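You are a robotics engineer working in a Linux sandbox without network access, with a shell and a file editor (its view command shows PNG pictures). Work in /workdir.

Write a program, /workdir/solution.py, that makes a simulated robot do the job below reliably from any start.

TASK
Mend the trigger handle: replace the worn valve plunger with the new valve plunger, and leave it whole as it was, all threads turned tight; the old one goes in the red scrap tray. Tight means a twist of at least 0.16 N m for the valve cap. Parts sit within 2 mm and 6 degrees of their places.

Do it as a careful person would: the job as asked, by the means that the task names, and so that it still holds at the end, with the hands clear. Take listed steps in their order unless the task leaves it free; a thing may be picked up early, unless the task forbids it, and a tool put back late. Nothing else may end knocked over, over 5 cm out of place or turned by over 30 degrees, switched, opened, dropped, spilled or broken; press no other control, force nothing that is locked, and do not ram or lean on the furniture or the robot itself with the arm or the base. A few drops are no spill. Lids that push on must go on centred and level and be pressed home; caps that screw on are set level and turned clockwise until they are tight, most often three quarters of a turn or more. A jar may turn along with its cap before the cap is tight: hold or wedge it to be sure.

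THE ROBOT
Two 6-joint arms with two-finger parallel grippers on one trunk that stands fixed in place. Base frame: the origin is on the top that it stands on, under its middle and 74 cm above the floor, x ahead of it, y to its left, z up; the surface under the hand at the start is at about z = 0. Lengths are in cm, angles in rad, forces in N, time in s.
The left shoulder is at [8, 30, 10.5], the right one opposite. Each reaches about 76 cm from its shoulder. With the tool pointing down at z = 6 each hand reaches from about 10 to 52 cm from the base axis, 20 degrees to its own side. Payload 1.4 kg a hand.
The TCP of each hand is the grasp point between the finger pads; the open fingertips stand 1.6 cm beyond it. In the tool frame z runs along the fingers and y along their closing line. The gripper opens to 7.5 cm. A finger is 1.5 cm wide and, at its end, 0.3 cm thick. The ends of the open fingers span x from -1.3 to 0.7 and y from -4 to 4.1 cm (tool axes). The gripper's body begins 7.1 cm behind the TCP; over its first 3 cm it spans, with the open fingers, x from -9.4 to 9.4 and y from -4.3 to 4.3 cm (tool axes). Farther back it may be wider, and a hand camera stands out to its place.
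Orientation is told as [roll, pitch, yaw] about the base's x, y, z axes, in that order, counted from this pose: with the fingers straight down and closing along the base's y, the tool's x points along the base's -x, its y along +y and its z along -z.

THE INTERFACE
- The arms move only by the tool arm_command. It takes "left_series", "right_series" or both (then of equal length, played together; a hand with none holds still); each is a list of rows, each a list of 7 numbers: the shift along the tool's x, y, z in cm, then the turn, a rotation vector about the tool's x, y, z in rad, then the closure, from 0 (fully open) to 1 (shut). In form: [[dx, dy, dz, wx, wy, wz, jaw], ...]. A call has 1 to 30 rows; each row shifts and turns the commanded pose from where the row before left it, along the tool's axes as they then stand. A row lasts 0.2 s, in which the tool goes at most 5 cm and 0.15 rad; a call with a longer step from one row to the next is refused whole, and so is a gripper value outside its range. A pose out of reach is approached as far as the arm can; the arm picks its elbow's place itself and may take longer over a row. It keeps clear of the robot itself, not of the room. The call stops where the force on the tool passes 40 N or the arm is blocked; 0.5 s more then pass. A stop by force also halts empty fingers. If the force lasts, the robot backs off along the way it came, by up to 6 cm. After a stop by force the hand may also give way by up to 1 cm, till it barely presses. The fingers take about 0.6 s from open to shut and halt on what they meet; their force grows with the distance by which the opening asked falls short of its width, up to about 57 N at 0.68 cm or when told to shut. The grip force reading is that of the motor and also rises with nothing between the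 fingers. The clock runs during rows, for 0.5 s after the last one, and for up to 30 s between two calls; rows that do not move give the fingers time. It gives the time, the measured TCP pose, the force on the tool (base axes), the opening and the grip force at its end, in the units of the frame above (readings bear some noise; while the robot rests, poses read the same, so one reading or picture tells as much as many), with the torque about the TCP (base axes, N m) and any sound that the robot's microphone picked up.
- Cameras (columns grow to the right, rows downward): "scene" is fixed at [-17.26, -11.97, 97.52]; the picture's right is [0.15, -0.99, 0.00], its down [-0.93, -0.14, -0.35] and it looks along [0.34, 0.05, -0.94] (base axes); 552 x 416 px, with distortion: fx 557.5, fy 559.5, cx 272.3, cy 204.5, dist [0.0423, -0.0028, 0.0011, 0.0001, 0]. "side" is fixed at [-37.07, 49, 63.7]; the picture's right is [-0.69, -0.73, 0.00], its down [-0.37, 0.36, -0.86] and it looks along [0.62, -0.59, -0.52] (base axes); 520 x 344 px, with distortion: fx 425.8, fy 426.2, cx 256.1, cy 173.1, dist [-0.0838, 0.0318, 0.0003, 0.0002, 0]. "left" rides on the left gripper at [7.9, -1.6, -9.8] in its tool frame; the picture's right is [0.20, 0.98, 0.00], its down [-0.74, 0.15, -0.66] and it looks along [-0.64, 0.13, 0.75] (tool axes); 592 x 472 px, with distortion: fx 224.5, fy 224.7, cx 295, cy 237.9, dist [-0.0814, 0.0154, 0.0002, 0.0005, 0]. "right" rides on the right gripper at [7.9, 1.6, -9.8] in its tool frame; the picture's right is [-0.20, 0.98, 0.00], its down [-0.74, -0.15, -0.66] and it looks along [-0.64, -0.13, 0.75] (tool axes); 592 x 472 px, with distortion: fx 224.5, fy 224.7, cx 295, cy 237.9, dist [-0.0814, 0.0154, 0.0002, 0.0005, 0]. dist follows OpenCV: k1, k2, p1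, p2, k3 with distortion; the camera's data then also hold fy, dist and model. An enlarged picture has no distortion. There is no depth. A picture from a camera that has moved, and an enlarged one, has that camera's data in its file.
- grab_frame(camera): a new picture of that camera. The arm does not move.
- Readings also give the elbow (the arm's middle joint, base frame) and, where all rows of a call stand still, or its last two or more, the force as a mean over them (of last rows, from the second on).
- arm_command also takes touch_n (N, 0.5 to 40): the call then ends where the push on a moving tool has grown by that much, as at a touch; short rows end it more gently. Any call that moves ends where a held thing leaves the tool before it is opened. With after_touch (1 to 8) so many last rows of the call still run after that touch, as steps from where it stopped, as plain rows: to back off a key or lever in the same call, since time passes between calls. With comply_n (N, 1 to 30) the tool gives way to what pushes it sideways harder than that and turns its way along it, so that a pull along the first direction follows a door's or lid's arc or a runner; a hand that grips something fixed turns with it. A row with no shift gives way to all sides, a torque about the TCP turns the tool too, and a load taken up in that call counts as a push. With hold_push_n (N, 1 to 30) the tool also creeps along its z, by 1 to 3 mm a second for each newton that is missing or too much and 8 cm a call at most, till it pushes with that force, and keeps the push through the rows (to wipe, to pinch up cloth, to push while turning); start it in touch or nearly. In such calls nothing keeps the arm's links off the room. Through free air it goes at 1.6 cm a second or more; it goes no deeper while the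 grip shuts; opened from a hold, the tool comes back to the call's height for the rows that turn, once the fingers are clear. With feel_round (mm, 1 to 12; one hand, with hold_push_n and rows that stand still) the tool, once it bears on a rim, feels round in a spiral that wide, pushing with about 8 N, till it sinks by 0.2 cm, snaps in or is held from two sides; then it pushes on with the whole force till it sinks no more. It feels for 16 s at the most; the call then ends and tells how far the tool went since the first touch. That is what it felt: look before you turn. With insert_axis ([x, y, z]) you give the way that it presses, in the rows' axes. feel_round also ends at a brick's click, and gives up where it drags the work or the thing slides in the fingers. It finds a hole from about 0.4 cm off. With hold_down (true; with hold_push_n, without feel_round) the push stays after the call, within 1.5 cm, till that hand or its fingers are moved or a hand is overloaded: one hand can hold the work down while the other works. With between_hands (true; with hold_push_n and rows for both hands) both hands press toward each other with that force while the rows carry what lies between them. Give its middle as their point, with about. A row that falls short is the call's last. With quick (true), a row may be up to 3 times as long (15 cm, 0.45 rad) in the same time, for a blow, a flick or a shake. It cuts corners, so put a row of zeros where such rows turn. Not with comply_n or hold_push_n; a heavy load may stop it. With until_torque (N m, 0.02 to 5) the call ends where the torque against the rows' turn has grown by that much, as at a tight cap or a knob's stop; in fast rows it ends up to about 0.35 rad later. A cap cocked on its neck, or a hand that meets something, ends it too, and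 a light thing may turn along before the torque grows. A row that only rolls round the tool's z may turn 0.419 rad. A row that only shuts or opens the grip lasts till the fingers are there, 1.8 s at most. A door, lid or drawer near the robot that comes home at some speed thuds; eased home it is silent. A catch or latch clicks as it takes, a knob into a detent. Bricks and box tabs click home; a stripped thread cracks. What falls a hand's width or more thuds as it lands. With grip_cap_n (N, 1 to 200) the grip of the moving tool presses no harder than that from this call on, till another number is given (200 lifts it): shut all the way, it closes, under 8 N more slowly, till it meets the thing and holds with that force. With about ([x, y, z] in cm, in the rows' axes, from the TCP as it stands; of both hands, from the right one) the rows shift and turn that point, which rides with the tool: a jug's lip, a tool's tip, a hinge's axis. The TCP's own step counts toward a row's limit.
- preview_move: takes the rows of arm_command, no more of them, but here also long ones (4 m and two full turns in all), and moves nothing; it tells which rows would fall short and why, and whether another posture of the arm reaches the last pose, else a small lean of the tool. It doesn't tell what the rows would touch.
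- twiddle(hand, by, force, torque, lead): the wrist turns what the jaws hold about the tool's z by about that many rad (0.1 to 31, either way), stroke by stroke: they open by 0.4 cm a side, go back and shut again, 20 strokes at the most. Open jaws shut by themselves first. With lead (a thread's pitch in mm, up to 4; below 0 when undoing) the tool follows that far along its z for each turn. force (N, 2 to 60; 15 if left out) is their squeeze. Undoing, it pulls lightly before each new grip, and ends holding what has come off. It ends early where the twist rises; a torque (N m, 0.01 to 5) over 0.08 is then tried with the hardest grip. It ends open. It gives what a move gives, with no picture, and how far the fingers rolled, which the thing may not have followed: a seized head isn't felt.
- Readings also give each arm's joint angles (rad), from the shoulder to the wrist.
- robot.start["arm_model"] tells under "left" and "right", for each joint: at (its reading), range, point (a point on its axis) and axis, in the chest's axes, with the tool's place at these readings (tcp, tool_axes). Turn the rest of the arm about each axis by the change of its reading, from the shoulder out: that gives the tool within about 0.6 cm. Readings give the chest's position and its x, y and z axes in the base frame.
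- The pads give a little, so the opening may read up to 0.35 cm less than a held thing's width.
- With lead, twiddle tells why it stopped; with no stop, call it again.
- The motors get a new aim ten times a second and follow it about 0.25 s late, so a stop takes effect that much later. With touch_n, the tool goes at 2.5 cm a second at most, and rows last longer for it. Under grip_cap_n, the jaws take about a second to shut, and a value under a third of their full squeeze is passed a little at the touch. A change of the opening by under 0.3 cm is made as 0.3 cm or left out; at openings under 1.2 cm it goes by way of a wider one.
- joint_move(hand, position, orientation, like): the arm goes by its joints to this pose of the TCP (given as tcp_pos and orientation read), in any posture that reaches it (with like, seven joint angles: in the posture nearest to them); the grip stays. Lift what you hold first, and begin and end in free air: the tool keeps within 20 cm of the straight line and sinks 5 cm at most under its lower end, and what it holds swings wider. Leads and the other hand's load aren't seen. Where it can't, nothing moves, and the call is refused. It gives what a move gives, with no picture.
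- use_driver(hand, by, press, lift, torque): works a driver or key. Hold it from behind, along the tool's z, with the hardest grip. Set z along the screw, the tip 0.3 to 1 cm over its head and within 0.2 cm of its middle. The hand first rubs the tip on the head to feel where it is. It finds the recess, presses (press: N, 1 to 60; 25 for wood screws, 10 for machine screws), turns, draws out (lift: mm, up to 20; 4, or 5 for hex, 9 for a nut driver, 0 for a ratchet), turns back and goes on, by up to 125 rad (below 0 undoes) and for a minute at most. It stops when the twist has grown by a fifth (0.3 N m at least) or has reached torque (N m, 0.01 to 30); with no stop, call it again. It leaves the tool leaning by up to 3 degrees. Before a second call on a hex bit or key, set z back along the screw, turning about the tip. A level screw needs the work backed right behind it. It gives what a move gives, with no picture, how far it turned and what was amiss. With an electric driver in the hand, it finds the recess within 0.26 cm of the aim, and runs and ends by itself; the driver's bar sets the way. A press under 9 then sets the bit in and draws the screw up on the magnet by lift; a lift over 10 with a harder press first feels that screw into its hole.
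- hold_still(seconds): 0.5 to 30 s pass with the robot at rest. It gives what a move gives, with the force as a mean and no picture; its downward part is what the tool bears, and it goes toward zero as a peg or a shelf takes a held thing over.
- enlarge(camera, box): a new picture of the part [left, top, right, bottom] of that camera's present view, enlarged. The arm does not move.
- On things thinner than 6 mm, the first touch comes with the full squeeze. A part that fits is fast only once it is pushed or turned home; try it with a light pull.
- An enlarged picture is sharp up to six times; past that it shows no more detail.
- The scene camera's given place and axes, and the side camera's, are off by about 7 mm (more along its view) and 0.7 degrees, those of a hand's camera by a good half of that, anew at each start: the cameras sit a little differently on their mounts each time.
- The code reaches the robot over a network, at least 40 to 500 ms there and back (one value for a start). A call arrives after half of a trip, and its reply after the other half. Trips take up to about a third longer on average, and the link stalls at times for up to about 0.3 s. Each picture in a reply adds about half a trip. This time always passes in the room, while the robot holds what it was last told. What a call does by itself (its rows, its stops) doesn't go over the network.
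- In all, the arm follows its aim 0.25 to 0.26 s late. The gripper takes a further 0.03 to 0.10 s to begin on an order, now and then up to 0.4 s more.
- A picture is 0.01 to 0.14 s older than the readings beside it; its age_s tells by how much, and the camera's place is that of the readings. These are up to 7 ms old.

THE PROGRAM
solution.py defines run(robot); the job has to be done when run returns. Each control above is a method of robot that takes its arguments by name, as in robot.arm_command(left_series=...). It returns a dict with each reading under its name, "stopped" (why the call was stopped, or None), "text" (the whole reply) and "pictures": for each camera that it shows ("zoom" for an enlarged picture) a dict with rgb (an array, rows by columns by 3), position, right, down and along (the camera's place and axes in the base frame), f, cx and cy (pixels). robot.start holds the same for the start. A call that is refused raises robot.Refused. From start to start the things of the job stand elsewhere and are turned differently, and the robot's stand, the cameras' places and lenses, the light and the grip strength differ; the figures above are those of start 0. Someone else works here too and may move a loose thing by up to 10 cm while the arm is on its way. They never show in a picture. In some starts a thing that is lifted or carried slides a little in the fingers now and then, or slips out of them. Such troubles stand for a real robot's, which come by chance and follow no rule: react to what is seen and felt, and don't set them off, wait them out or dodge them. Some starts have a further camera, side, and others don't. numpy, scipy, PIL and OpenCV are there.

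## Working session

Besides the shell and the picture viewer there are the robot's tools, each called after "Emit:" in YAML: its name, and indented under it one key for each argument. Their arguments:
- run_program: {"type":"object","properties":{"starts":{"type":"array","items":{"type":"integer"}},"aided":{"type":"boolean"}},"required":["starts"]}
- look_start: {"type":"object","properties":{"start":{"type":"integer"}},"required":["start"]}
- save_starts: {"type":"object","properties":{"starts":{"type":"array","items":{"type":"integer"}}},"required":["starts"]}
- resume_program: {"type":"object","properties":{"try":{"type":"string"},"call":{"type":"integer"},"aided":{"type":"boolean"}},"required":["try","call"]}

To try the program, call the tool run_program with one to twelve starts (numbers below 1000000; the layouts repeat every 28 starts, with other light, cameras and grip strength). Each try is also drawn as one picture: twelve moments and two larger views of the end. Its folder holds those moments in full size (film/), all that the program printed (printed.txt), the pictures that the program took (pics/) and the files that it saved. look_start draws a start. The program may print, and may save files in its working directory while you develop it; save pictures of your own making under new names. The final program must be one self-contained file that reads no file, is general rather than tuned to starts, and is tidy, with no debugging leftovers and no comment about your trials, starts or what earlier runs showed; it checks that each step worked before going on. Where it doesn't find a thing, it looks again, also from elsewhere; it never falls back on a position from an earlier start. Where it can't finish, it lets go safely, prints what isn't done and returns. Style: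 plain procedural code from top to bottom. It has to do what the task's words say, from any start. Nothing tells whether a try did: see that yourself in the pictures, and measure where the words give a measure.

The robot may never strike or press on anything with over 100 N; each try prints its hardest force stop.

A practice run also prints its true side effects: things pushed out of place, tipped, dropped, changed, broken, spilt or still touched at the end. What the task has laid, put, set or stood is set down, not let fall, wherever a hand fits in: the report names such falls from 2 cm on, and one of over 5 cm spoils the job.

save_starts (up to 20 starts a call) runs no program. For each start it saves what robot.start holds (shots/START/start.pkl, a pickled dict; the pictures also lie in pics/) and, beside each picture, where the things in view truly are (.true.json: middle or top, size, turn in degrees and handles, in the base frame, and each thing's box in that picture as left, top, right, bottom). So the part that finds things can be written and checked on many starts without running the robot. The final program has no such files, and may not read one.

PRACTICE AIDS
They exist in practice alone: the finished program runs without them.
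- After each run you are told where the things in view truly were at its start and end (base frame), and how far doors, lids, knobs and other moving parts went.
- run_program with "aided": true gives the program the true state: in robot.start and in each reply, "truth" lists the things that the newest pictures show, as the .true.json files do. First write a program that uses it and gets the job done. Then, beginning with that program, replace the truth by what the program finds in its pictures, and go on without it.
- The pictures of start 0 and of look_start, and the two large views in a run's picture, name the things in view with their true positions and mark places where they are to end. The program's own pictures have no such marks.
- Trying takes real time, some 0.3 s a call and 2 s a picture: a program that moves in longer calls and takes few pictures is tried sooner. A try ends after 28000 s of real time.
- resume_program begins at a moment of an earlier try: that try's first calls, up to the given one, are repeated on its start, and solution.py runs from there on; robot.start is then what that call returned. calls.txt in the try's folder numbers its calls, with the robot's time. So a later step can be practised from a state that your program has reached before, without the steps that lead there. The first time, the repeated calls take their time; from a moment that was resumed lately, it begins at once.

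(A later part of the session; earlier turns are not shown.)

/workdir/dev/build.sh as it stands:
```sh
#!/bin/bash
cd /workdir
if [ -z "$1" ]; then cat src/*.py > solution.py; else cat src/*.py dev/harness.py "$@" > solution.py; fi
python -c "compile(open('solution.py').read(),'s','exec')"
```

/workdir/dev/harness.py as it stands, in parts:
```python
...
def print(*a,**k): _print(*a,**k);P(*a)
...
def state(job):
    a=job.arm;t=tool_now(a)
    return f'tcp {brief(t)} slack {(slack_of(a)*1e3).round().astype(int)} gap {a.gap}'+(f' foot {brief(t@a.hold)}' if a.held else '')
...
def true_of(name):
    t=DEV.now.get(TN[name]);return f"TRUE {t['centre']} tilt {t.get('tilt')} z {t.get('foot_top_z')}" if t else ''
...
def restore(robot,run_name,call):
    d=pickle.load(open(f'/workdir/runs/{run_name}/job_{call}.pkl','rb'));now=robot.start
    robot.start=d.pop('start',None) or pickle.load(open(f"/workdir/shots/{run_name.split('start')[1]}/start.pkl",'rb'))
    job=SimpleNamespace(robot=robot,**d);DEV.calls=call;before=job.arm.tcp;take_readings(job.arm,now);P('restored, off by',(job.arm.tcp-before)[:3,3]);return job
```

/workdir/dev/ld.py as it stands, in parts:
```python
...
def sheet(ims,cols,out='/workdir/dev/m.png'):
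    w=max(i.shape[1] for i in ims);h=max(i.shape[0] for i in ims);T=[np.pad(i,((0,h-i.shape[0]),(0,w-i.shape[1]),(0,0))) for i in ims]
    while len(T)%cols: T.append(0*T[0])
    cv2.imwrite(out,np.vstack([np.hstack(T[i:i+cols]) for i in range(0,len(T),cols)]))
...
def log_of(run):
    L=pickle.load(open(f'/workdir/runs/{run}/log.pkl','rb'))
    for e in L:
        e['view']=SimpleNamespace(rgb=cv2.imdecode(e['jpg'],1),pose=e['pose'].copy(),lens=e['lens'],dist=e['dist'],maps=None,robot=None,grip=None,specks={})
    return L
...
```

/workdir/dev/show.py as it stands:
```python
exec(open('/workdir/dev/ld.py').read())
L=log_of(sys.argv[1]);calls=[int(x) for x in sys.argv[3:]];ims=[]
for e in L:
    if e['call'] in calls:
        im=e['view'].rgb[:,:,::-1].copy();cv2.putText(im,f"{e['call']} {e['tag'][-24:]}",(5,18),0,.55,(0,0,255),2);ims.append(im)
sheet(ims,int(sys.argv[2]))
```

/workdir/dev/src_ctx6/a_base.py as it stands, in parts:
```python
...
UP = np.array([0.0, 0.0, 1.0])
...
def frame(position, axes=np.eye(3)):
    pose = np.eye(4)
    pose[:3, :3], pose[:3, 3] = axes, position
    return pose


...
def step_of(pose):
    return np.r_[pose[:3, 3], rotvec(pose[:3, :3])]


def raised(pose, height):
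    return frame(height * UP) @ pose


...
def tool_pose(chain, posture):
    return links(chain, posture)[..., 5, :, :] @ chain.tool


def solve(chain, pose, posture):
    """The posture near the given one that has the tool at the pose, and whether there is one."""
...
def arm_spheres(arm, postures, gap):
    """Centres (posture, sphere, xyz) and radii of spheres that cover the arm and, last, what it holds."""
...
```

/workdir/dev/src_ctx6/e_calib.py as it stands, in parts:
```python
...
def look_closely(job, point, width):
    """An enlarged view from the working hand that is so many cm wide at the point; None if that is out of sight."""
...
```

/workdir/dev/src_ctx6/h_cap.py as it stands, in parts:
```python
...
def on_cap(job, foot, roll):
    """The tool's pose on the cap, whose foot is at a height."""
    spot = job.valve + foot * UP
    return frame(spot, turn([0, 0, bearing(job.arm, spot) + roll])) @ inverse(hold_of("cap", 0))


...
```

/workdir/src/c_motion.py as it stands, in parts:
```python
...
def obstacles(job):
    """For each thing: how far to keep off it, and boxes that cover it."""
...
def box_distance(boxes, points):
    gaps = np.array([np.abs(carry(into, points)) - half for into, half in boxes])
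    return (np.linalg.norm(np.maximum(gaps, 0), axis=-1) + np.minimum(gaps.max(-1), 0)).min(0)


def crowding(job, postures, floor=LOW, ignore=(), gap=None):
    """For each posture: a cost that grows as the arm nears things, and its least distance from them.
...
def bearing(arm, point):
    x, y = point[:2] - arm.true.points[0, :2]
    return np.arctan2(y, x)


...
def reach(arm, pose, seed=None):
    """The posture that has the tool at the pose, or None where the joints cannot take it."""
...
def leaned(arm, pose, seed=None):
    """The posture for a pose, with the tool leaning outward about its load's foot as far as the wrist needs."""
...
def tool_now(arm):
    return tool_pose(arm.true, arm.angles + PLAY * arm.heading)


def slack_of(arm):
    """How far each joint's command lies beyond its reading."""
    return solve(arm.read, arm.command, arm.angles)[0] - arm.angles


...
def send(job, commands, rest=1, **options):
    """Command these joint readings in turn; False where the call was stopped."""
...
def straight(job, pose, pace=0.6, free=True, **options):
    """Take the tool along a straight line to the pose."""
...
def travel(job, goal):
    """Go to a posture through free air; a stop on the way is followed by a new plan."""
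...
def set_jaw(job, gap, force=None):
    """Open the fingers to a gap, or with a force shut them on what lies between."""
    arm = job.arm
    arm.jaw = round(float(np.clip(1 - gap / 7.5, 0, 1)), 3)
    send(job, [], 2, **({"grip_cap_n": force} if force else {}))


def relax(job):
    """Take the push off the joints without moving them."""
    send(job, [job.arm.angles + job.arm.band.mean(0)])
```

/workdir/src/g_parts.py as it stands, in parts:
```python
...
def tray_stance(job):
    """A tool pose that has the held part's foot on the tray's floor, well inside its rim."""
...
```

```bash
cd /workdir && ls runs/021_start91 runs/021_start91/film | head -40; python dev/show.py 021_start91 3 58 60 61; tail -5 runs/021_start212/calls.txt | cut -c1-400; tail -5 runs/021_start241/calls.txt | cut -c1-400
cat > dev/mv.py <<'EOF'
import pickle,sys,numpy as np
np.set_printoptions(precision=2,suppress=True,linewidth=220)
M=pickle.load(open(f'/workdir/runs/{sys.argv[1]}/moves.pkl','rb'))
for m in M:
    if int(sys.argv[2])<=m['call']<=int(sys.argv[3]): print(m['call'],round(m['clock'],1),m['tag'][-30:],m['tool'][:3,3],(m['slack']*1e3).round().astype(int),'F',m['F'],'T',m['T'],m['gap'],m['held'])
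EOF
python dev/mv.py 021_start212 88 92; python dev/mv.py 021_start241 106 110;python dev/mv.py 021_start91 53 71
```

```text
runs/021_start91:
calls.txt
film
film.png
job_10.pkl
job_58.pkl
job_71.pkl
job_8.pkl
log.pkl
moves.pkl
pics
printed.txt
solution.py
trace.txt

runs/021_start91/film:
00_0s.png
01_16s.png
02_39s.png
03_55s.png
04_71s.png
05_99s.png
06_117s.png
07_146s.png
08_163s.png
09_181s.png
10_212s.png
11_234s.png
88 188.7 s arm_command
89 189.7 s arm_command
90 190.7 s arm_command
91 193.3 s arm_command
92 196.0 s arm_command
106 221.4 s arm_command
107 223.6 s arm_command
108 224.6 s arm_command
109 226.3 s arm_command
110 228.4 s arm_command
88 188.7 take_from_valve/settle [ 39.   -24.19   9.01] [ -5 -23   9   9  -8  -3] F [7.3 2.4 1. ] T [-0.02 -0.04  0.  ] 3.48 None
89 189.7 take_from_valve/settle [ 39.02 -24.24   8.98] [ -4  19 -23  12  -3  -2] F [-8.2 -0.8 -2.5] T [ 0.   -0.09 -0.02] 3.48 None
90 190.7 take_from_valve/settle [ 39.2  -24.18   9.27] [ -3   9 -18  10  -2  -1] F [-5.7 -0.3 -2.1] T [ 0.06 -0.07 -0.01] 3.48 None
91 193.3 take_from_valve/close_on [ 39.23 -24.18   9.28] [ -3   8 -15   9  -2  -1] F [-2.5 -1.1 -0.5] T [-0.02 -0.01 -0.04] 1.32 None
92 196.0 take_from_valve/close_on [ 39.33 -24.23  12.22] [0 0 0 0 0 0] F [-0.7  0.6  0.1] T [0.04 0.02 0.  ] 0.04 None
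106 221.4 take_from_valve/travel [14.55 19.75 12.83] [ 12 -16 -20  14  -1  24] F [ 1.3  2.4 -4.4] T [-0.04 -0.06 -0.1 ] 2.98 None
107 223.6 take_from_valve [14.64 19.69  8.87] [  6   0  19 -16  14   9] F [2.6 1.9 3.2] T [ 0.03  0.11 -0.08] 2.98 None
108 224.6 take_from_valve/settle [14.63 19.85  8.83] [ -7 -21  20  -8   7 -17] F [ 1.2 -3.9  2.7] T [-0.01  0.08  0.09] 2.98 None
109 226.3 take_from_valve/close_on [14.6  19.93  8.85] [ -5 -13  17  -7   8  -9] F [ 1.6 -5.3  2.4] T [0.02 0.05 0.01] 0.77 None
110 228.4 take_from_valve/close_on [14.72 19.83 10.91] [0 0 0 0 0 0] F [-1.   0.2 -0.2] T [0.01 0.03 0.01] 0.0 None
53 146.1 unscrew/roll_round [ 39.35 -24.29   9.35] [ -4 -29  20 -15   8  19] F [8.  0.5 2.5] T [0.07 0.06 0.09] 4.8 None
54 148.0 unscrew [ 39.35 -24.28   9.26] [ -3 -25  11  -7  10  11] F [3.9 1.8 0. ] T [-0.08  0.04  0.11] 2.91 None
55 154.1 unscrew/roll_round [ 39.32 -24.26   9.59] [  5 -23  15 -10 -14 -25] F [7.2 1.2 1.6] T [-0.1   0.04 -0.07] 2.91 None
56 155.6 unscrew [ 39.71 -24.2   10.96] [ -3 -26 -18  14 -11  -9] F [ 0.6  0.6 -3.7] T [-0.04 -0.07 -0.05] 2.91 None
57 157.5 unscrew [ 39.57 -24.16  12.64] [  4  15 -23  17 -14   8] F [-5.4 -3.5 -4. ] T [-0.04 -0.06  0.03] 2.91 cap
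59 162.7 park/travel [33.89 -7.56  7.16] [ -5  16 -33   0  15  19] F [-3.4 -2.8 -0.9] T [0.01 0.13 0.1 ] 2.91 cap
62 166.8 park [33.34 -8.12  4.13] [ -8  28  43 -60  18   6] F [ 3.   4.8 11.8] T [-0.14  0.28  0.07] 2.91 cap
63 168.0 park [33.3  -8.09  4.25] [ -9  30  45 -64  19   6] F [0.8 0.1 1.6] T [ 0.01  0.   -0.03] 2.91 cap
64 169.2 park/settle [33.32 -8.16  4.09] [-11  28  41 -59  18   0] F [ 3.   4.3 11.6] T [-0.14  0.29  0.01] 2.91 cap
65 170.3 park/settle [33.28 -8.1   4.2 ] [-12  30  43 -62  19   1] F [0.8 0.4 2.7] T [0.   0.1  0.01] 2.91 cap
66 171.6 park/settle [33.39 -8.21  4.06] [ -8  27  41 -58  17   0] F [1.2 2.2 8.4] T [-0.11  0.25 -0.02] 2.91 cap
67 172.6 park/settle [33.39 -8.15  4.19] [-10  31  42 -59  18   0] F [0.5 1.  2.9] T [0.03 0.06 0.02] 2.91 cap
68 174.3 park/lower [33.43 -8.22  4.  ] [ -6  30  46 -65  16 -20] F [-0.8  2.2 11.6] T [-0.16  0.2  -0.1 ] 2.91 cap
69 175.5 park [33.44 -8.23  4.19] [ 0  2 -2 -4  3  2] F [-1.6 -1.2  1.3] T [ 0.03  0.   -0.07] 2.91 cap
70 177.0 park [33.43 -8.23  4.2 ] [ 0  2 -2 -3  3  0] F [-2.5 -0.7 -0.1] T [-0.01  0.   -0.01] 4.9 None
71 179.9 park [33.73 -8.05  9.41] [ -1 -30 -25  17   1  -5] F [-0.9  0.3 -4.1] T [ 0.05 -0.04 -0.03] 4.9 None
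```

View /workdir/dev/m.png

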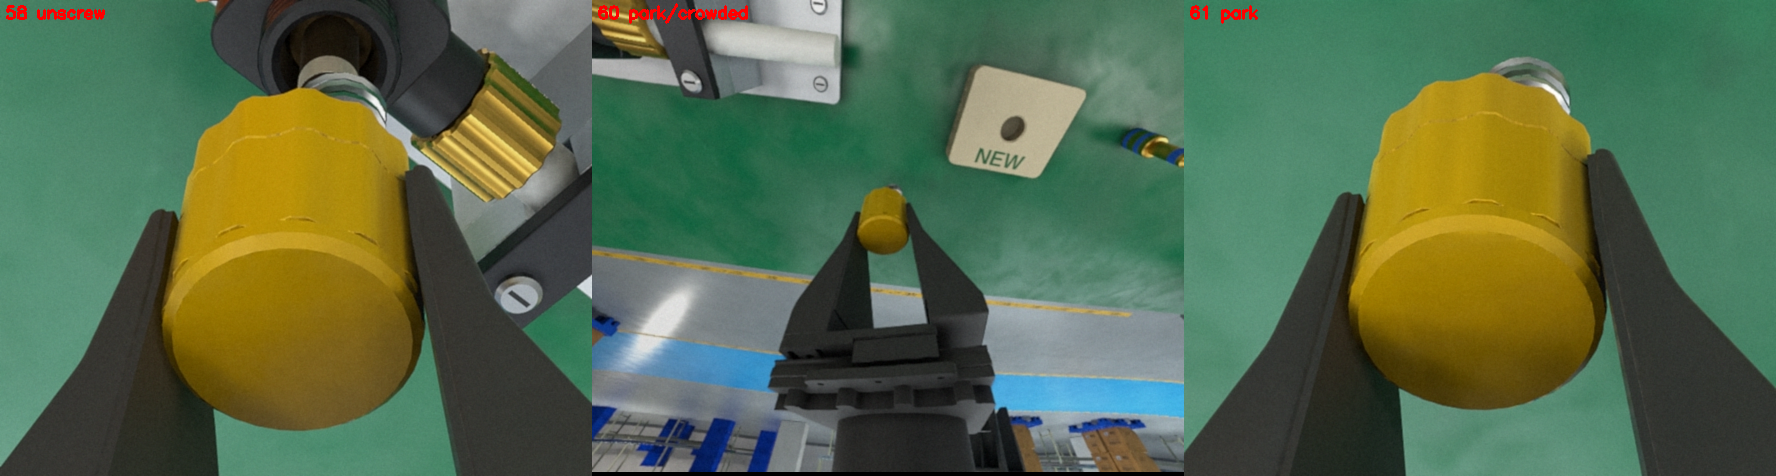

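```bash
cd /workdir && cat >> dev/ld.py <<'EOF'
def job_of(run,call):
    d=pickle.load(open(f'/workdir/runs/{run}/job_{call}.pkl','rb'));return SimpleNamespace(robot=SimpleNamespace(start=d.pop('start')),**d)
def rooms_of(job,q,gap=None):
    c,r=arm_spheres(job.arm,q,job.arm.gap if gap is None else gap)
    return {n:(round(float((box_distance(b,c)[0]-r).min()),1),int((box_distance(b,c)[0]-r).argmin())) for n,(m,b) in obstacles(job).items()}
EOF
cat > dev/t51.py <<'EOF'
exec(open('/workdir/dev/ld.py').read())
job=job_of('021_start124',12);print({k:step_of(v)[[0,1,5]] for k,v in job.places.items()},np.radians(122));print(job.arm.limits.T)
for roll in np.linspace(-1.5,1.5,7):
    q=reach(job.arm,on_cap(job,6,roll));print(roll,q,q is not None and rooms_of(job,q,5))
t0=time.time();crowding(job,np.tile(job.arm.angles,(1000,1)));print(time.time()-t0);t0=time.time();crowding(job,np.tile(job.arm.angles,(10,1)));print(time.time()-t0)
L=log_of('021_start124');st=job.robot.start
ims=[st['pictures'][k]['rgb'][:,:,::-1] for k in('scene','right')]+[e['view'].rgb[:,:,::-1] for e in L[:4]]
sheet(ims,3)
EOF
python dev/t51.py; grep -n "crowded\|> park" runs/021_start446/trace.txt
```

```text
{'leaflet': array([ 29.94, -47.05,   2.08]), 'handle': array([ 39.14, -24.35,   2.36]), 'tray': array([ 67.47, -37.38,  -1.26]), 'new plunger': array([  7.67, -11.97,   0.  ])} 2.129301687433082
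[[-2.58 -1.54  0.03 -1.54  0.03 -2.06]
 [ 3.02  2.06  3.05  1.54  3.11  2.06]]
-1.5 [0.03 0.19 1.75 1.1  1.56 1.4 ] {'foot': (21.5, 1), 'post': (22.2, 1), 'leaflet': (-0.6, 6), 'handle': (1.3, 35), 'valve': (0.5, 35), 'tray': (18.0, 65), 'new plunger': (12.5, 1)}
-1.0 [0.06 0.26 1.65 1.12 1.56 0.93] {'foot': (21.4, 1), 'post': (22.1, 1), 'leaflet': (-1.2, 6), 'handle': (1.5, 35), 'valve': (1.0, 39), 'tray': (16.3, 65), 'new plunger': (12.4, 1)}
-0.5 [0.11 0.31 1.59 1.14 1.56 0.48] {'foot': (21.3, 1), 'post': (22.0, 1), 'leaflet': (-1.2, 6), 'handle': (1.3, 34), 'valve': (0.6, 34), 'tray': (17.1, 64), 'new plunger': (12.3, 1)}
0.0 [0.17 0.33 1.56 1.14 1.56 0.04] {'foot': (21.1, 1), 'post': (21.9, 1), 'leaflet': (-0.9, 6), 'handle': (1.2, 33), 'valve': (0.5, 35), 'tray': (16.3, 64), 'new plunger': (12.2, 1)}
0.5 [ 0.23  0.31  1.59  1.14  1.56 -0.4 ] {'foot': (21.0, 1), 'post': (21.7, 1), 'leaflet': (-0.4, 6), 'handle': (1.2, 35), 'valve': (0.9, 39), 'tray': (18.3, 64), 'new plunger': (12.1, 1)}
1.0 [ 0.28  0.26  1.65  1.12  1.56 -0.85] {'foot': (20.9, 1), 'post': (21.6, 1), 'leaflet': (0.0, 6), 'handle': (1.2, 32), 'valve': (0.6, 38), 'tray': (20.2, 38), 'new plunger': (12.0, 1)}
1.5 [ 0.31  0.19  1.75  1.1   1.56 -1.32] {'foot': (20.8, 1), 'post': (21.6, 1), 'leaflet': (0.5, 6), 'handle': (1.2, 35), 'valve': (0.4, 32), 'tray': (20.4, 32), 'new plunger': (12.0, 1)}
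0.22462773323059082
0.0034368038177490234
43:[166s c67] > park cap
45:[171s c69]  crowded [36. 38.  0.] -> False 
56:[206s c91] > park spring
58:[214s c93]  crowded [22. 26.  0.] -> False 
```

View /workdir/dev/m.png

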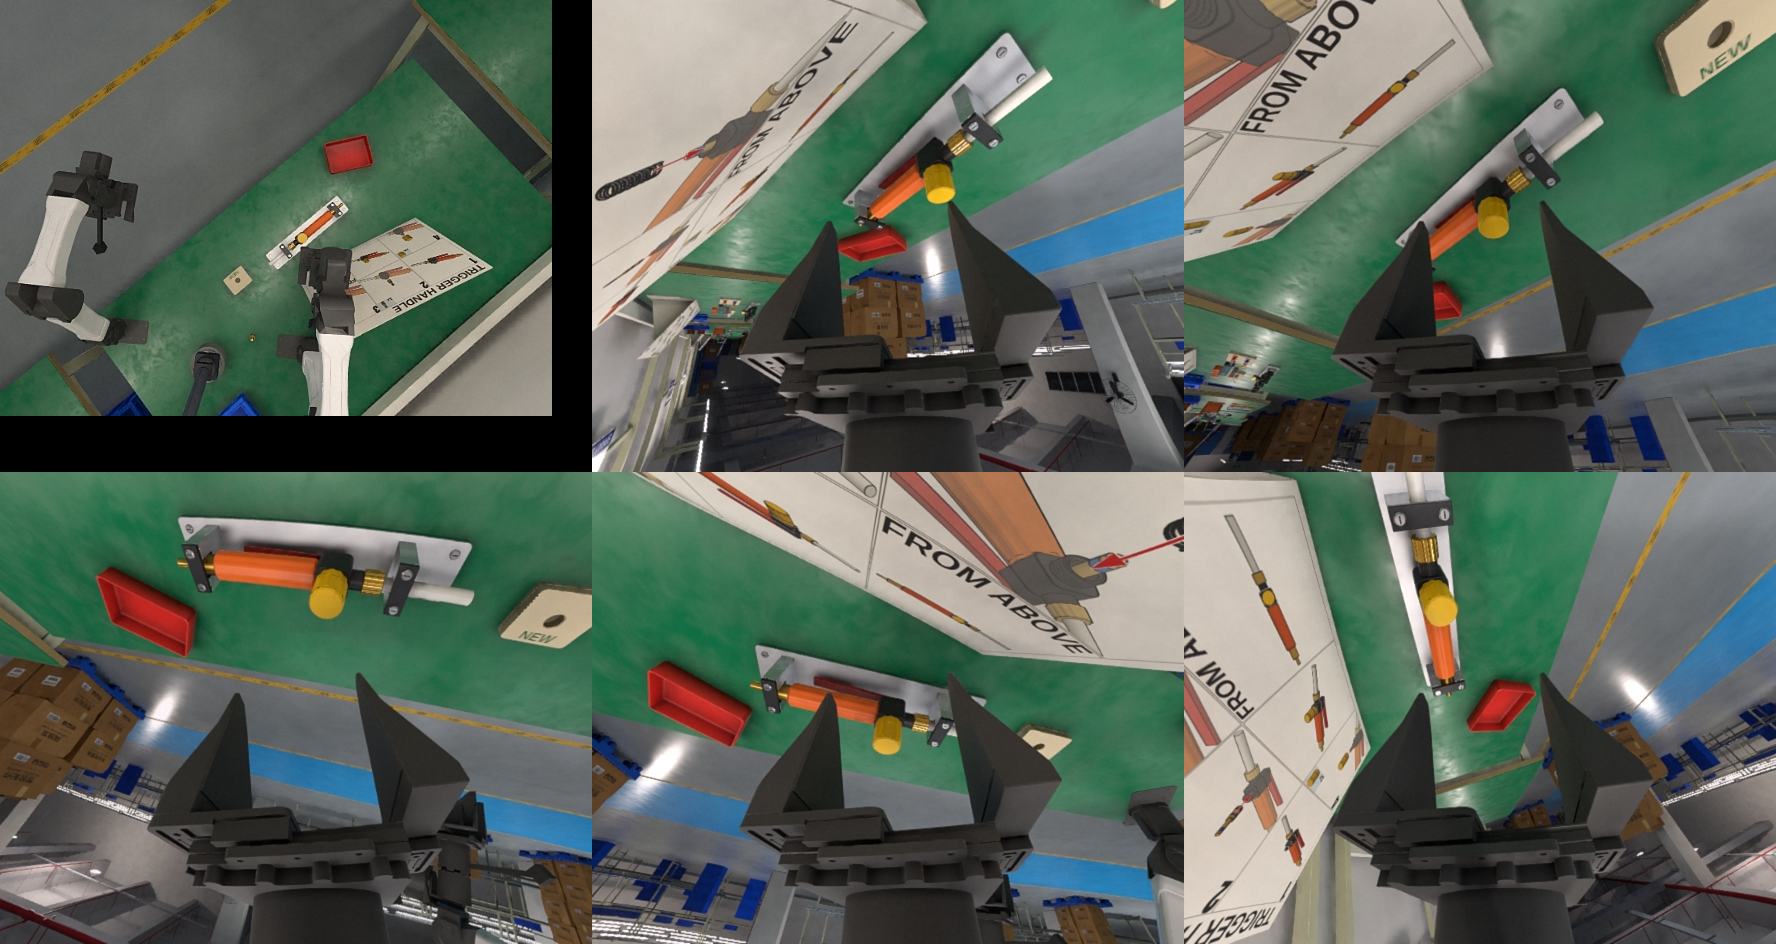

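```bash
cd /workdir
cat >> dev/harness.py <<'EOF'
def catch_up(job,run_name,call):
    """bring a restored job's arm to the state after a later call"""
    m=[m for m in pickle.load(open(f'/workdir/runs/{run_name}/moves.pkl','rb')) if m['call']<=call][-1];a=job.arm
    a.command=tool_pose(a.read,m['q']+m['slack']);a.band=m['band'];a.held=m['held'];a.jaw=1.0 if m['gap']<2.95 else round(1-m['gap']/7.5,3);DEV.calls=call
EOF
cat > dev/x4.py <<'EOF'
def _run(robot):
    job=restore(robot,'021_start91',10);catch_up(job,'021_start91',55);arm=job.arm
    now=tool_now(arm);line=frame([*job.valve[:2],now[2,3]],now[:3,:3]);print(job.valve,state(job))
    relax(job);print(state(job))
    for h in np.arange(.25,3.3,.25):
        straight(job,raised(line,h),free=False);print(h,state(job))
        if h in(1.5,2.25,3.25):
            look_closely(job,job.valve+8*UP,8);print(true_of('spring'),true_of('cap'))
EOF
dev/build.sh dev/x4.py
cat > dev/t52.py <<'EOF'
exec(open('/workdir/dev/ld.py').read())
for r in sorted(glob.glob('runs/018_*')+glob.glob('runs/021_*')):
    M=[m for m in pickle.load(open(r+'/moves.pkl','rb')) if m['tag'].startswith('unscrew')]
    if len(M)<5: continue
    j=[f for f in glob.glob(r+'/job_*.pkl')];v=pickle.load(open(sorted(j)[0],'rb'))['valve']
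    print(r[5:],*[(m['tool'][:3,3]-v) for m in M[-4:]])
EOF
python dev/t52.py
```

```text
018_start1 [ 0.05 -0.06  9.42] [-0.08  0.03  9.58] [-0.01  0.25 10.61] [ 0.14  0.12 12.35]
018_start10 [ 0.05 -0.03  9.48] [-0.04 -0.04  9.52] [-0.07 -0.12 10.42] [-0.06 -0.01 12.36]
018_start11 [-0.09  0.    9.46] [-0.05  0.04  9.54] [ 0.05 -0.06 10.63] [ 0.06 -0.09 12.25]
018_start13 [0.08 0.08 9.46] [ 0.08 -0.01  9.49] [ 0.16 -0.01 10.51] [ 0.02 -0.05 12.44]
018_start2 [-0.01  0.1   9.48] [-0.04  0.    9.6 ] [ 0.12 -0.1  10.69] [ 0.03  0.02 12.32]
018_start3 [0.05 0.05 9.41] [-0.12  0.02  9.55] [-0.02  0.06 10.4 ] [ 0.05 -0.02 12.21]
018_start4 [-0.07  0.04  9.49] [-0.   -0.09  9.58] [ 0.07 -0.03 10.48] [ 0.   -0.01 12.33]
018_start5 [-0.    0.21  9.44] [-0.06 -0.03  9.56] [ 0.09 -0.15 10.6 ] [ 0.12 -0.05 12.44]
018_start7 [ 0.15 -0.05  9.39] [0.09 0.01 9.52] [ 0.17 -0.02 10.57] [-0.03 -0.15 12.33]
018_start8 [-0.06  0.05  9.44] [0.02 0.05 9.61] [ 0.04 -0.01 10.66] [ 0.1   0.03 12.24]
018_start9 [-0.06  0.05  9.51] [ 0.07 -0.07  9.56] [ 0.11 -0.09 10.47] [ 0.04 -0.06 12.28]
021_start154 [-0.02  0.03  9.44] [ 0.03 -0.03  9.54] [ 0.07 -0.08 10.55] [ 0.02 -0.03 12.31]
021_start183 [-0.04  0.07  9.46] [-0.03 -0.01  9.48] [-0.07 -0.02 10.43] [-0.06  0.03 12.29]
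021_start212 [0.11 0.05 9.4 ] [ 0.11 -0.    9.45] [ 0.21 -0.02 10.52] [ 0.01 -0.07 12.47]
021_start241 [-0.01  0.1   9.45] [-0.11  0.04  9.56] [-0.2  -0.03 10.53] [-0.12  0.07 12.23]
021_start271 [ 0.08 -0.05  9.42] [-0.11  0.04  9.51] [-0.08  0.22 10.58] [-0.04  0.03 12.42]
021_start300 [-0.04 -0.    9.45] [0.01 0.07 9.51] [-0.03  0.06 10.37] [-0.05  0.01 12.31]
021_start329 [ 0.01 -0.03  9.43] [ 0.02 -0.07  9.54] [ 0.12 -0.07 10.58] [ 0.1  -0.08 12.31]
021_start359 [0.01 0.05 9.55] [-0.18 -0.02  9.66] [-0.02 -0.16 10.8 ] [ 0.01 -0.13 12.41]
021_start446 [-0.11  0.05  9.45] [0.01 0.01 9.56] [ 0.12 -0.05 10.68] [ 0.02 -0.06 12.31]
021_start62 [0.06 0.01 9.52] [-0.05  0.03  9.59] [-0.01 -0.04 10.59] [-0.19  0.07 12.4 ]
021_start91 [ 0.07 -0.05  9.26] [ 0.04 -0.03  9.59] [ 0.42  0.03 10.96] [ 0.28  0.07 12.64]
```

Emit:
resume_program:
  try: "021_start91"
  call: 55
  aided: true

```text
start 91: the program ran to its end; ended at 174 s after 17 calls; force stops 0; side effects: th cap is still touched; picture: runs/022_start91/film.png
truly, at the start (base frame, cm): new valve plunger middle [16.8, 0.3, 2.3], turned 95.0 degrees; valve cap middle [39.2, -24.4, 7.6], turned 135.0 degrees; red scrap tray top [58.3, -47.6, 0.4], turned 108.0 degrees; leaflet middle [25.2, -53.6, 13.3], turned 140.0 degrees; red scrap tray middle [58.3, -47.6, 1.5], turned 108.0 degrees; spares board middle [24.4, -6.0, 0.8], turned 135.0 degrees
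truly, at the end (base frame, cm): new valve plunger middle [16.8, 0.3, 2.3], turned 95.0 degrees; valve spring middle [39.2, -24.4, 7.5], turned 146.0 degrees; valve cap middle [39.3, -24.3, 11.9], turned -102.0 degrees; worn valve plunger middle [39.2, -24.4, 6.3], turned 135.0 degrees; red scrap tray top [58.3, -47.6, 0.4], turned 108.0 degrees; spares board middle [24.4, -6.0, 0.8], turned 135.0 degrees; leaflet middle [25.2, -53.6, 13.3], turned 140.0 degrees; red scrap tray middle [58.3, -47.6, 1.5], turned 108.0 degrees
[ 39.28 -24.22   0.  ] tcp [ 39.35 -24.26   9.59] tilt[ 0.5 -0. ] slack [  6 -23  15  -9 -14 -24] gap 2.91
tcp [ 39.36 -24.21   9.54] tilt[ 0.4 -0.1] slack [ 3 -1 -6 -2 -1  8] gap 2.91
0.25 tcp [ 39.5  -24.06  10.15] tilt[1.2 0.2] slack [  8 -25 -21  14 -11  12] gap 2.91
0.5 tcp [ 39.36 -24.11  10.13] tilt[0.8 0. ] slack [  5  -5 -22  15 -12 -15] gap 2.91
0.75 tcp [ 39.58 -24.13  10.69] tilt[1.1 0.3] slack [  2  -1 -16  10 -10  10] gap 2.91
1.0 tcp [ 39.18 -24.32  10.51] tilt[ 0.3 -0.1] slack [ 7 -6 16 12 -1 15] gap 2.91
1.25 tcp [ 39.7  -24.08  11.51] tilt[1.3 0.3] slack [  2 -11  -2   2  -5 -11] gap 2.91
1.5 tcp [ 39.58 -24.17  11.41] tilt[1.1 0.1] slack [  5 -28  33 -14  -7 -15] gap 2.91
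TRUE [39.2, -24.4, 7.5] tilt 0 z [6.2, 8.8] TRUE [39.5, -24.3, 10.3] tilt 0 z [8.7, 12.0]
1.75 tcp [ 39.24 -24.27  11.34] tilt[0.3 0. ] slack [ -3 -29  20   9 -10 -11] gap 2.91
2.0 tcp [ 39.54 -24.22  11.94] tilt[1.4 0.1] slack [  6 -24 -21  14   2   4] gap 2.91
2.25 tcp [ 39.58 -24.16  12.13] tilt[1.2 0.3] slack [  1  10 -17  15 -10  -4] gap 2.91
TRUE [39.2, -24.4, 7.5] tilt 0 z [6.2, 8.8] TRUE [39.6, -24.3, 11.3] tilt 1 z [9.6, 12.9]
2.5 tcp [ 39.19 -24.28  12.01] tilt[ 0. -0.] slack [ 7 13 -7  8 -3  5] gap 2.91
2.75 tcp [ 39.49 -24.3   12.42] tilt[1. 0.] slack [  2 -15 -26  17  10   9] gap 2.91
3.0 tcp [ 39.6  -24.16  12.85] tilt[1.1 0.2] slack [  6 -21 -17  13  -5 -16] gap 2.91
3.25 tcp [ 39.32 -24.2   12.86] tilt[0.5 0.1] slack [ -4 -28   8  13  -8   2] gap 2.91
TRUE [39.2, -24.4, 7.5] tilt 0 z [6.2, 8.8] TRUE [39.3, -24.3, 11.9] tilt 0 z [10.3, 13.5]
```

```bash
cd /workdir && cat > dev/x4.py <<'EOF'
def _run(robot):
    job=restore(robot,'021_start91',10);catch_up(job,'021_start91',55);arm=job.arm
    print(arm.band*1e3)
    straight(job,raised(tool_now(arm),3));set_jaw(job,0,35)
    now=tool_now(arm);line=frame([job.valve[0],job.valve[1]+5,12],now[:3,:3]);straight(job,line)
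    # quasi-static staircase
    q0=arm.angles;c=q0+slack_of(arm);d=np.array([0,-1,-1,1,0,0])
    for sgn in(-1,1):
        for i in range(16):
            c=c+sgn*d*.005;send(job,[c],0);print(sgn,i,((arm.angles-q0)*1e3).round()[1:4],(slack_of(arm)*1e3).round()[1:4])
    # ramps of different speed
    for rate in(.002,.004,.008,.016,.032):
        for sgn in(-1,1):
            n=int(.064/rate);cs=[c+sgn*d*rate*(i+1) for i in range(n)][-30:];c=cs[-1];send(job,cs,1);print(rate,sgn,((arm.angles-q0)*1e3).round()[1:4],(slack_of(arm)*1e3).round()[1:4])
EOF
dev/build.sh dev/x4.py
```

```text
(no output)
```

Emit:
resume_program:
  try: "021_start91"
  call: 55
  aided: true

```text
start 91: the program ran to its end; ended at 232 s after 47 calls; force stops 0; side effects: th cap is still touched; picture: runs/023_start91/film.png
truly, at the start (base frame, cm): new valve plunger middle [16.8, 0.3, 2.3], turned 95.0 degrees; valve cap middle [39.2, -24.4, 7.6], turned 135.0 degrees; red scrap tray top [58.3, -47.6, 0.4], turned 108.0 degrees; leaflet middle [25.2, -53.6, 13.3], turned 140.0 degrees; red scrap tray middle [58.3, -47.6, 1.5], turned 108.0 degrees; spares board middle [24.4, -6.0, 0.8], turned 135.0 degrees
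truly, at the end (base frame, cm): new valve plunger middle [16.8, 0.3, 2.3], turned 95.0 degrees; valve spring middle [39.6, -18.8, 7.3], turned 144.0 degrees; valve cap middle [40.2, -18.7, 9.6], turned -102.0 degrees; worn valve plunger middle [39.3, -24.4, 6.2], turned 135.0 degrees; red scrap tray top [58.3, -47.6, 0.4], turned 108.0 degrees; spares board middle [24.4, -6.0, 0.8], turned 135.0 degrees; red scrap tray middle [58.3, -47.6, 1.5], turned 108.0 degrees; leaflet middle [25.2, -53.6, 13.3], turned 140.0 degrees
[[ -6.84 -27.76 -30.23 -16.99 -10.96 -18.18]
 [  7.85  28.93  19.5   12.5   11.57  17.9 ]]
-1 0 [ 6. -5. -2.] [ 21. -25.  -6.]
-1 1 [ 17. -12.  -5.] [ 14. -12. -10.]
-1 2 [ 18. -11.  -5.] [ 19.  -8. -14.]
-1 3 [ 30. -11.  -5.] [ 12.  -4. -19.]
-1 4 [ 30.  -9. -16.] [ 17.  -1. -12.]
-1 5 [ 34.  -8. -24.] [ 18.   2. -10.]
-1 6 [ 39.  -7. -24.] [ 18.   8. -15.]
-1 7 [ 48.  -8. -26.] [ 14.  13. -17.]
-1 8 [ 50.  -6. -35.] [ 17.  16. -14.]
-1 9 [ 54.   2. -41.] [ 18.  14. -13.]
-1 10 [ 60.   5. -47.] [ 17.  15. -11.]
-1 11 [ 66.   7. -49.] [ 15.  19. -15.]
-1 12 [ 70.  12. -53.] [ 17.  19. -16.]
-1 13 [ 73.  22. -63.] [ 18.  14. -12.]
-1 14 [ 79.  27. -69.] [ 18.  13. -10.]
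-1 15 [ 91.  27. -68.] [ 11.  20. -16.]
1 0 [ 92.  26. -67.] [  5.  14. -12.]
1 1 [ 90.  27. -68.] [ 2.  9. -7.]
1 2 [ 91.  25. -65.] [-4.  5. -4.]
1 3 [ 89.  25. -65.] [-7.  0.  1.]
1 4 [ 89.  26. -63.] [-11.  -6.   5.]
1 5 [ 88.  24. -63.] [-16.  -9.   9.]
1 6 [ 88.  25. -59.] [-21. -14.  10.]
1 7 [ 87.  23. -57.] [-25. -18.  13.]
1 8 [ 87.  16. -53.] [-30. -15.  14.]
1 9 [ 87.  11. -45.] [-35. -16.  12.]
1 10 [ 73.  10. -43.] [-26. -20.  14.]
1 11 [ 73.   8. -38.] [-31. -22.  14.]
1 12 [ 72.  -7. -28.] [-35. -13.   9.]
1 13 [ 72. -17. -19.] [-41.  -8.   5.]
1 14 [ 66. -23. -14.] [-39.  -7.   5.]
1 15 [ 62. -29. -10.] [-40.  -5.   6.]
0.002 -1 [ 66.  18. -57.] [ 20.  11. -11.]
0.002 1 [ 48. -14. -17.] [-27. -21.  13.]
0.004 -1 [ 63.  18. -56.] [ 23.  11. -12.]
0.004 1 [ 54. -20. -15.] [-32. -15.  11.]
0.008 -1 [ 66.  18. -55.] [ 20.  11. -13.]
0.008 1 [ 53. -18. -13.] [-31. -17.   9.]
0.016 -1 [ 68.  17. -58.] [ 18.  12. -10.]
0.016 1 [ 43. -10. -19.] [-22. -25.  15.]
0.032 -1 [ 69.  18. -50.] [ 17.  12. -18.]
0.032 1 [ 50. -23. -11.] [-29. -11.   7.]
```

```bash
cd /workdir && cat > dev/x4.py <<'EOF'
def _run(robot):
    a=robot.start['left_finger_gap']<2;run_name,j,c=('021_start241',104,109) if a else ('021_start212',81,91)
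    job=restore(robot,run_name,j);catch_up(job,run_name,c);arm=job.arm;arm.held=None
    line=tool_now(arm)
    for h in np.arange(.4,4.1,.4):
        straight(job,raised(line,h),free=False);print(round(h,1),state(job),arm.force,DEV.reply['stopped'],DEV.reply[arm.hand+'_gripper_force'])
    look_closely(job,job.valve+8*UP,8);print(true_of('spring'),true_of('worn plunger'))
EOF
dev/build.sh dev/x4.py
```

```text
(no output)
```

Emit:
resume_program:
  try: "021_start241"
  call: 109
  aided: true

```text
start 241: the program ran to its end; ended at 237 s after 11 calls; force stops 0; side effects: th worn is still touched; picture: runs/024_start241/film.png
truly, at the start (base frame, cm): new valve plunger middle [11.7, 3.7, 2.3], turned 92.0 degrees; valve cap middle [14.5, 20.0, 7.6], turned -90.0 degrees; red scrap tray top [17.4, 53.0, 0.4], turned -112.0 degrees; plain trigger housing middle [46.9, -30.9, 2.3], turned -91.0 degrees; returns bench stock tray middle [50.0, -31.0, 2.3], turned -89.0 degrees; plain trigger housing middle [53.1, -30.8, 2.3], turned -86.0 degrees; leaflet middle [46.7, 23.6, 13.3], turned -71.0 degrees; red scrap tray middle [17.4, 53.0, 1.5], turned -112.0 degrees; spares board middle [12.0, -3.5, 0.8], turned -90.0 degrees
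truly, at the end (base frame, cm): new valve plunger middle [11.7, 3.7, 2.3], turned 92.0 degrees; valve spring middle [23.9, 32.1, 1.3], turned -61.0 degrees; valve cap middle [23.7, 42.0, 1.6], turned 56.0 degrees; worn valve plunger middle [14.8, 19.9, 10.3], turned -89.0 degrees; red scrap tray top [17.4, 53.0, 0.4], turned -112.0 degrees; plain trigger housing middle [46.9, -30.9, 2.3], turned -91.0 degrees; returns bench stock tray middle [50.0, -31.0, 2.3], turned -89.0 degrees; plain trigger housing middle [53.1, -30.8, 2.3], turned -86.0 degrees; spares board middle [12.0, -3.5, 0.8], turned -90.0 degrees; leaflet middle [46.7, 23.6, 13.3], turned -71.0 degrees; red scrap tray middle [17.4, 53.0, 1.5], turned -112.0 degrees
0.4 tcp [14.68 20.    9.38] tilt[-0.1 -0.5] slack [  4 -16 -21  10  16  -3] gap 0.86 [-2.6 -2.1 -4.6] None 0.1
0.8 tcp [14.62 19.97  9.64] tilt[-0.3 -0. ] slack [ 12   2 -22  11  17  16] gap 0.77 [-1.1  4.4 -4.6] None 26.5
1.2 tcp [14.63 20.   10.1 ] tilt[ 0.4 -0.5] slack [  8 -10 -26  14  15 -13] gap 0.77 [-0.2  0.2 -4.9] None 26.7
1.6 tcp [14.66 19.98 10.39] tilt[-0.3  0.2] slack [ -2   4 -23  12  16  18] gap 0.77 [-3.9  2.5 -3.3] None 26.5
2.0 tcp [14.62 20.02 10.96] tilt[ 0.4 -0.5] slack [  9  -8 -25  12  14  -9] gap 0.77 [ 0.9  1.6 -4.9] None 26.3
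2.4 tcp [14.6  20.   11.24] tilt[-0.1 -0. ] slack [  3  12 -24  12  15 -15] gap 0.77 [-4.   2.3 -5.1] None 26.8
2.8 tcp [14.6  19.94 11.61] tilt[-0.3  0.1] slack [  9   6 -23  12  16   3] gap 0.77 [-3.1  3.9 -5. ] None 26.8
3.2 tcp [14.68 19.93 12.19] tilt[ 0.6 -0.4] slack [  6 -13 -21  13  12  16] gap 0.77 [ 1.4  2.1 -4.8] None 26.8
3.6 tcp [14.7  19.88 12.45] tilt[ 0.1 -0.1] slack [  7   7 -21  15 -10 -13] gap 0.77 [-1.1  4.  -4.5] None 26.8
4.0 tcp [14.76 19.85 12.9 ] tilt[ 0.2 -0.4] slack [  0 -17 -20  16  -7  21] gap 0.77 [-1.4 -0.7 -3.8] None 26.3
 TRUE [14.8, 19.9, 10.3] tilt 1 z [8.0, 12.5]
```

Emit:
resume_program:
  try: "021_start212"
  call: 91
  aided: true

```text
start 212: the program ran to its end; ended at 204 s after 11 calls; force stops 0; side effects: none; picture: runs/025_start212/film.png
truly, at the start (base frame, cm): new valve plunger middle [11.8, -18.4, 2.3], turned -46.0 degrees; valve cap middle [39.2, -24.4, 7.6], turned 135.0 degrees; red scrap tray top [60.5, -32.8, 0.4], turned 129.0 degrees; leaflet middle [30.6, -49.6, 13.3], turned 128.0 degrees; red scrap tray middle [60.5, -32.8, 1.5], turned 129.0 degrees; spares board middle [24.4, -6.0, 0.8], turned 135.0 degrees
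truly, at the end (base frame, cm): new valve plunger middle [11.8, -18.4, 2.3], turned -46.0 degrees; valve spring middle [39.2, -24.4, 7.5], turned 124.0 degrees; valve cap middle [16.4, -0.3, 1.6], turned -124.0 degrees; worn valve plunger middle [39.2, -24.4, 6.3], turned 135.0 degrees; red scrap tray top [60.5, -32.8, 0.4], turned 129.0 degrees; red scrap tray middle [60.5, -32.8, 1.5], turned 129.0 degrees; leaflet middle [30.6, -49.6, 13.3], turned 128.0 degrees; spares board middle [24.4, -6.0, 0.8], turned 135.0 degrees
0.4 tcp [ 39.22 -24.22   9.64] tilt[ 0.2 -0. ] slack [  4   4 -18   9  -1  -1] gap 1.32 [-6.2 -1.2 -3.2] None 11.7
0.8 tcp [ 39.23 -24.22   9.93] tilt[ 0.3 -0. ] slack [ -1  -4 -23  14   7  -9] gap 1.32 [-4.7 -1.3 -4.5] None 11.3
1.2 tcp [ 39.2  -24.26  10.33] tilt[ 0.3 -0.1] slack [  4   2 -25  15   6  -5] gap 1.32 [-5.  -0.6 -3.3] None 11.2
1.6 tcp [ 39.27 -24.17  10.87] tilt[0.4 0. ] slack [ -1  18 -19  11  -1   2] gap 1.36 [-7.9 -0.9 -3.6] None 0.0
2.0 tcp [ 39.33 -24.27  11.27] tilt[0.6 0. ] slack [0 0 0 0 0 0] gap 0.0 [-0.2 -1.1  0.3] stopped in row 2 (right hand): the held thing left the tool; the commanded pose is now the measured one 12.3
2.4 tcp [ 39.2  -24.29  11.66] tilt[ 0.2 -0.1] slack [  0  19 -19   8   0   3] gap 0.0 [-9.5 -1.7 -4. ] None 12.0
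2.8 tcp [ 39.22 -24.32  12.05] tilt[ 0.2 -0.1] slack [ -2  19 -19   9   0   5] gap 0.0 [-9.2 -2.2 -4.1] None 12.2
3.2 tcp [ 39.23 -24.22  12.44] tilt[ 0.1 -0.1] slack [  3  16 -16   7   0   6] gap 0.0 [-9.2 -2.6 -3.6] None 11.4
3.6 tcp [ 39.19 -24.19  12.75] tilt[ 0.2 -0.1] slack [ -2  13 -24  13   0   3] gap 0.0 [-6.8 -1.3 -4.3] None 12.5
4.0 tcp [ 39.29 -24.21  13.24] tilt[ 0.2 -0.1] slack [  4  16 -15   8   0   0] gap 0.0 [-9.  -2.7 -3.2] None 12.1
TRUE [39.2, -24.4, 7.5] tilt 0 z [6.2, 8.8] TRUE [39.2, -24.4, 6.3] tilt 0 z [4.0, 8.5]
```

```bash
cd /workdir
cat > dev/t53.py <<'EOF'
exec(open('/workdir/dev/ld.py').read())
job=job_of('021_start359',121);arm=job.arm;t=tray_stance(job);print(t,leaned(arm,t))
for h in(0,2,4,5.3,6.3,8):
    p=raised(t,h);print(h,leaned(arm,p),solve(arm.true,p,[bearing(arm,p[:3,3]),.3,1.4,1,1.57,0]))
EOF
python dev/t53.py
```

```text
[[-0.86 -0.51  0.    7.74]
 [-0.51  0.86  0.   51.93]
 [-0.01  0.   -1.    5.36]
 [ 0.    0.    0.    1.  ]] [-1.37 -0.1   2.18  1.01  1.58 -0.89]
0 [-1.37 -0.1   2.18  1.01  1.58 -0.89] (array([-1.37, -0.1 ,  2.18,  1.01,  1.58, -0.89]), np.True_)
2 [-1.37 -0.12  2.11  1.09  1.58 -0.89] (array([-1.37, -0.12,  2.11,  1.09,  1.58, -0.89]), np.True_)
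4 [-1.37 -0.13  2.04  1.17  1.58 -0.89] (array([-1.37, -0.13,  2.04,  1.17,  1.58, -0.89]), np.True_)
5.3 [-1.37 -0.14  1.99  1.23  1.58 -0.89] (array([-1.37, -0.14,  1.99,  1.23,  1.58, -0.89]), np.True_)
6.3 None (array([ 1.78, -1.56,  1.81,  2.86,  1.56,  2.25]), np.True_)
8 [-0.96 -1.17  2.65  0.79  2.02 -0.69] (array([ 1.78, -1.49,  1.74,  2.86,  1.56,  2.25]), np.True_)
```

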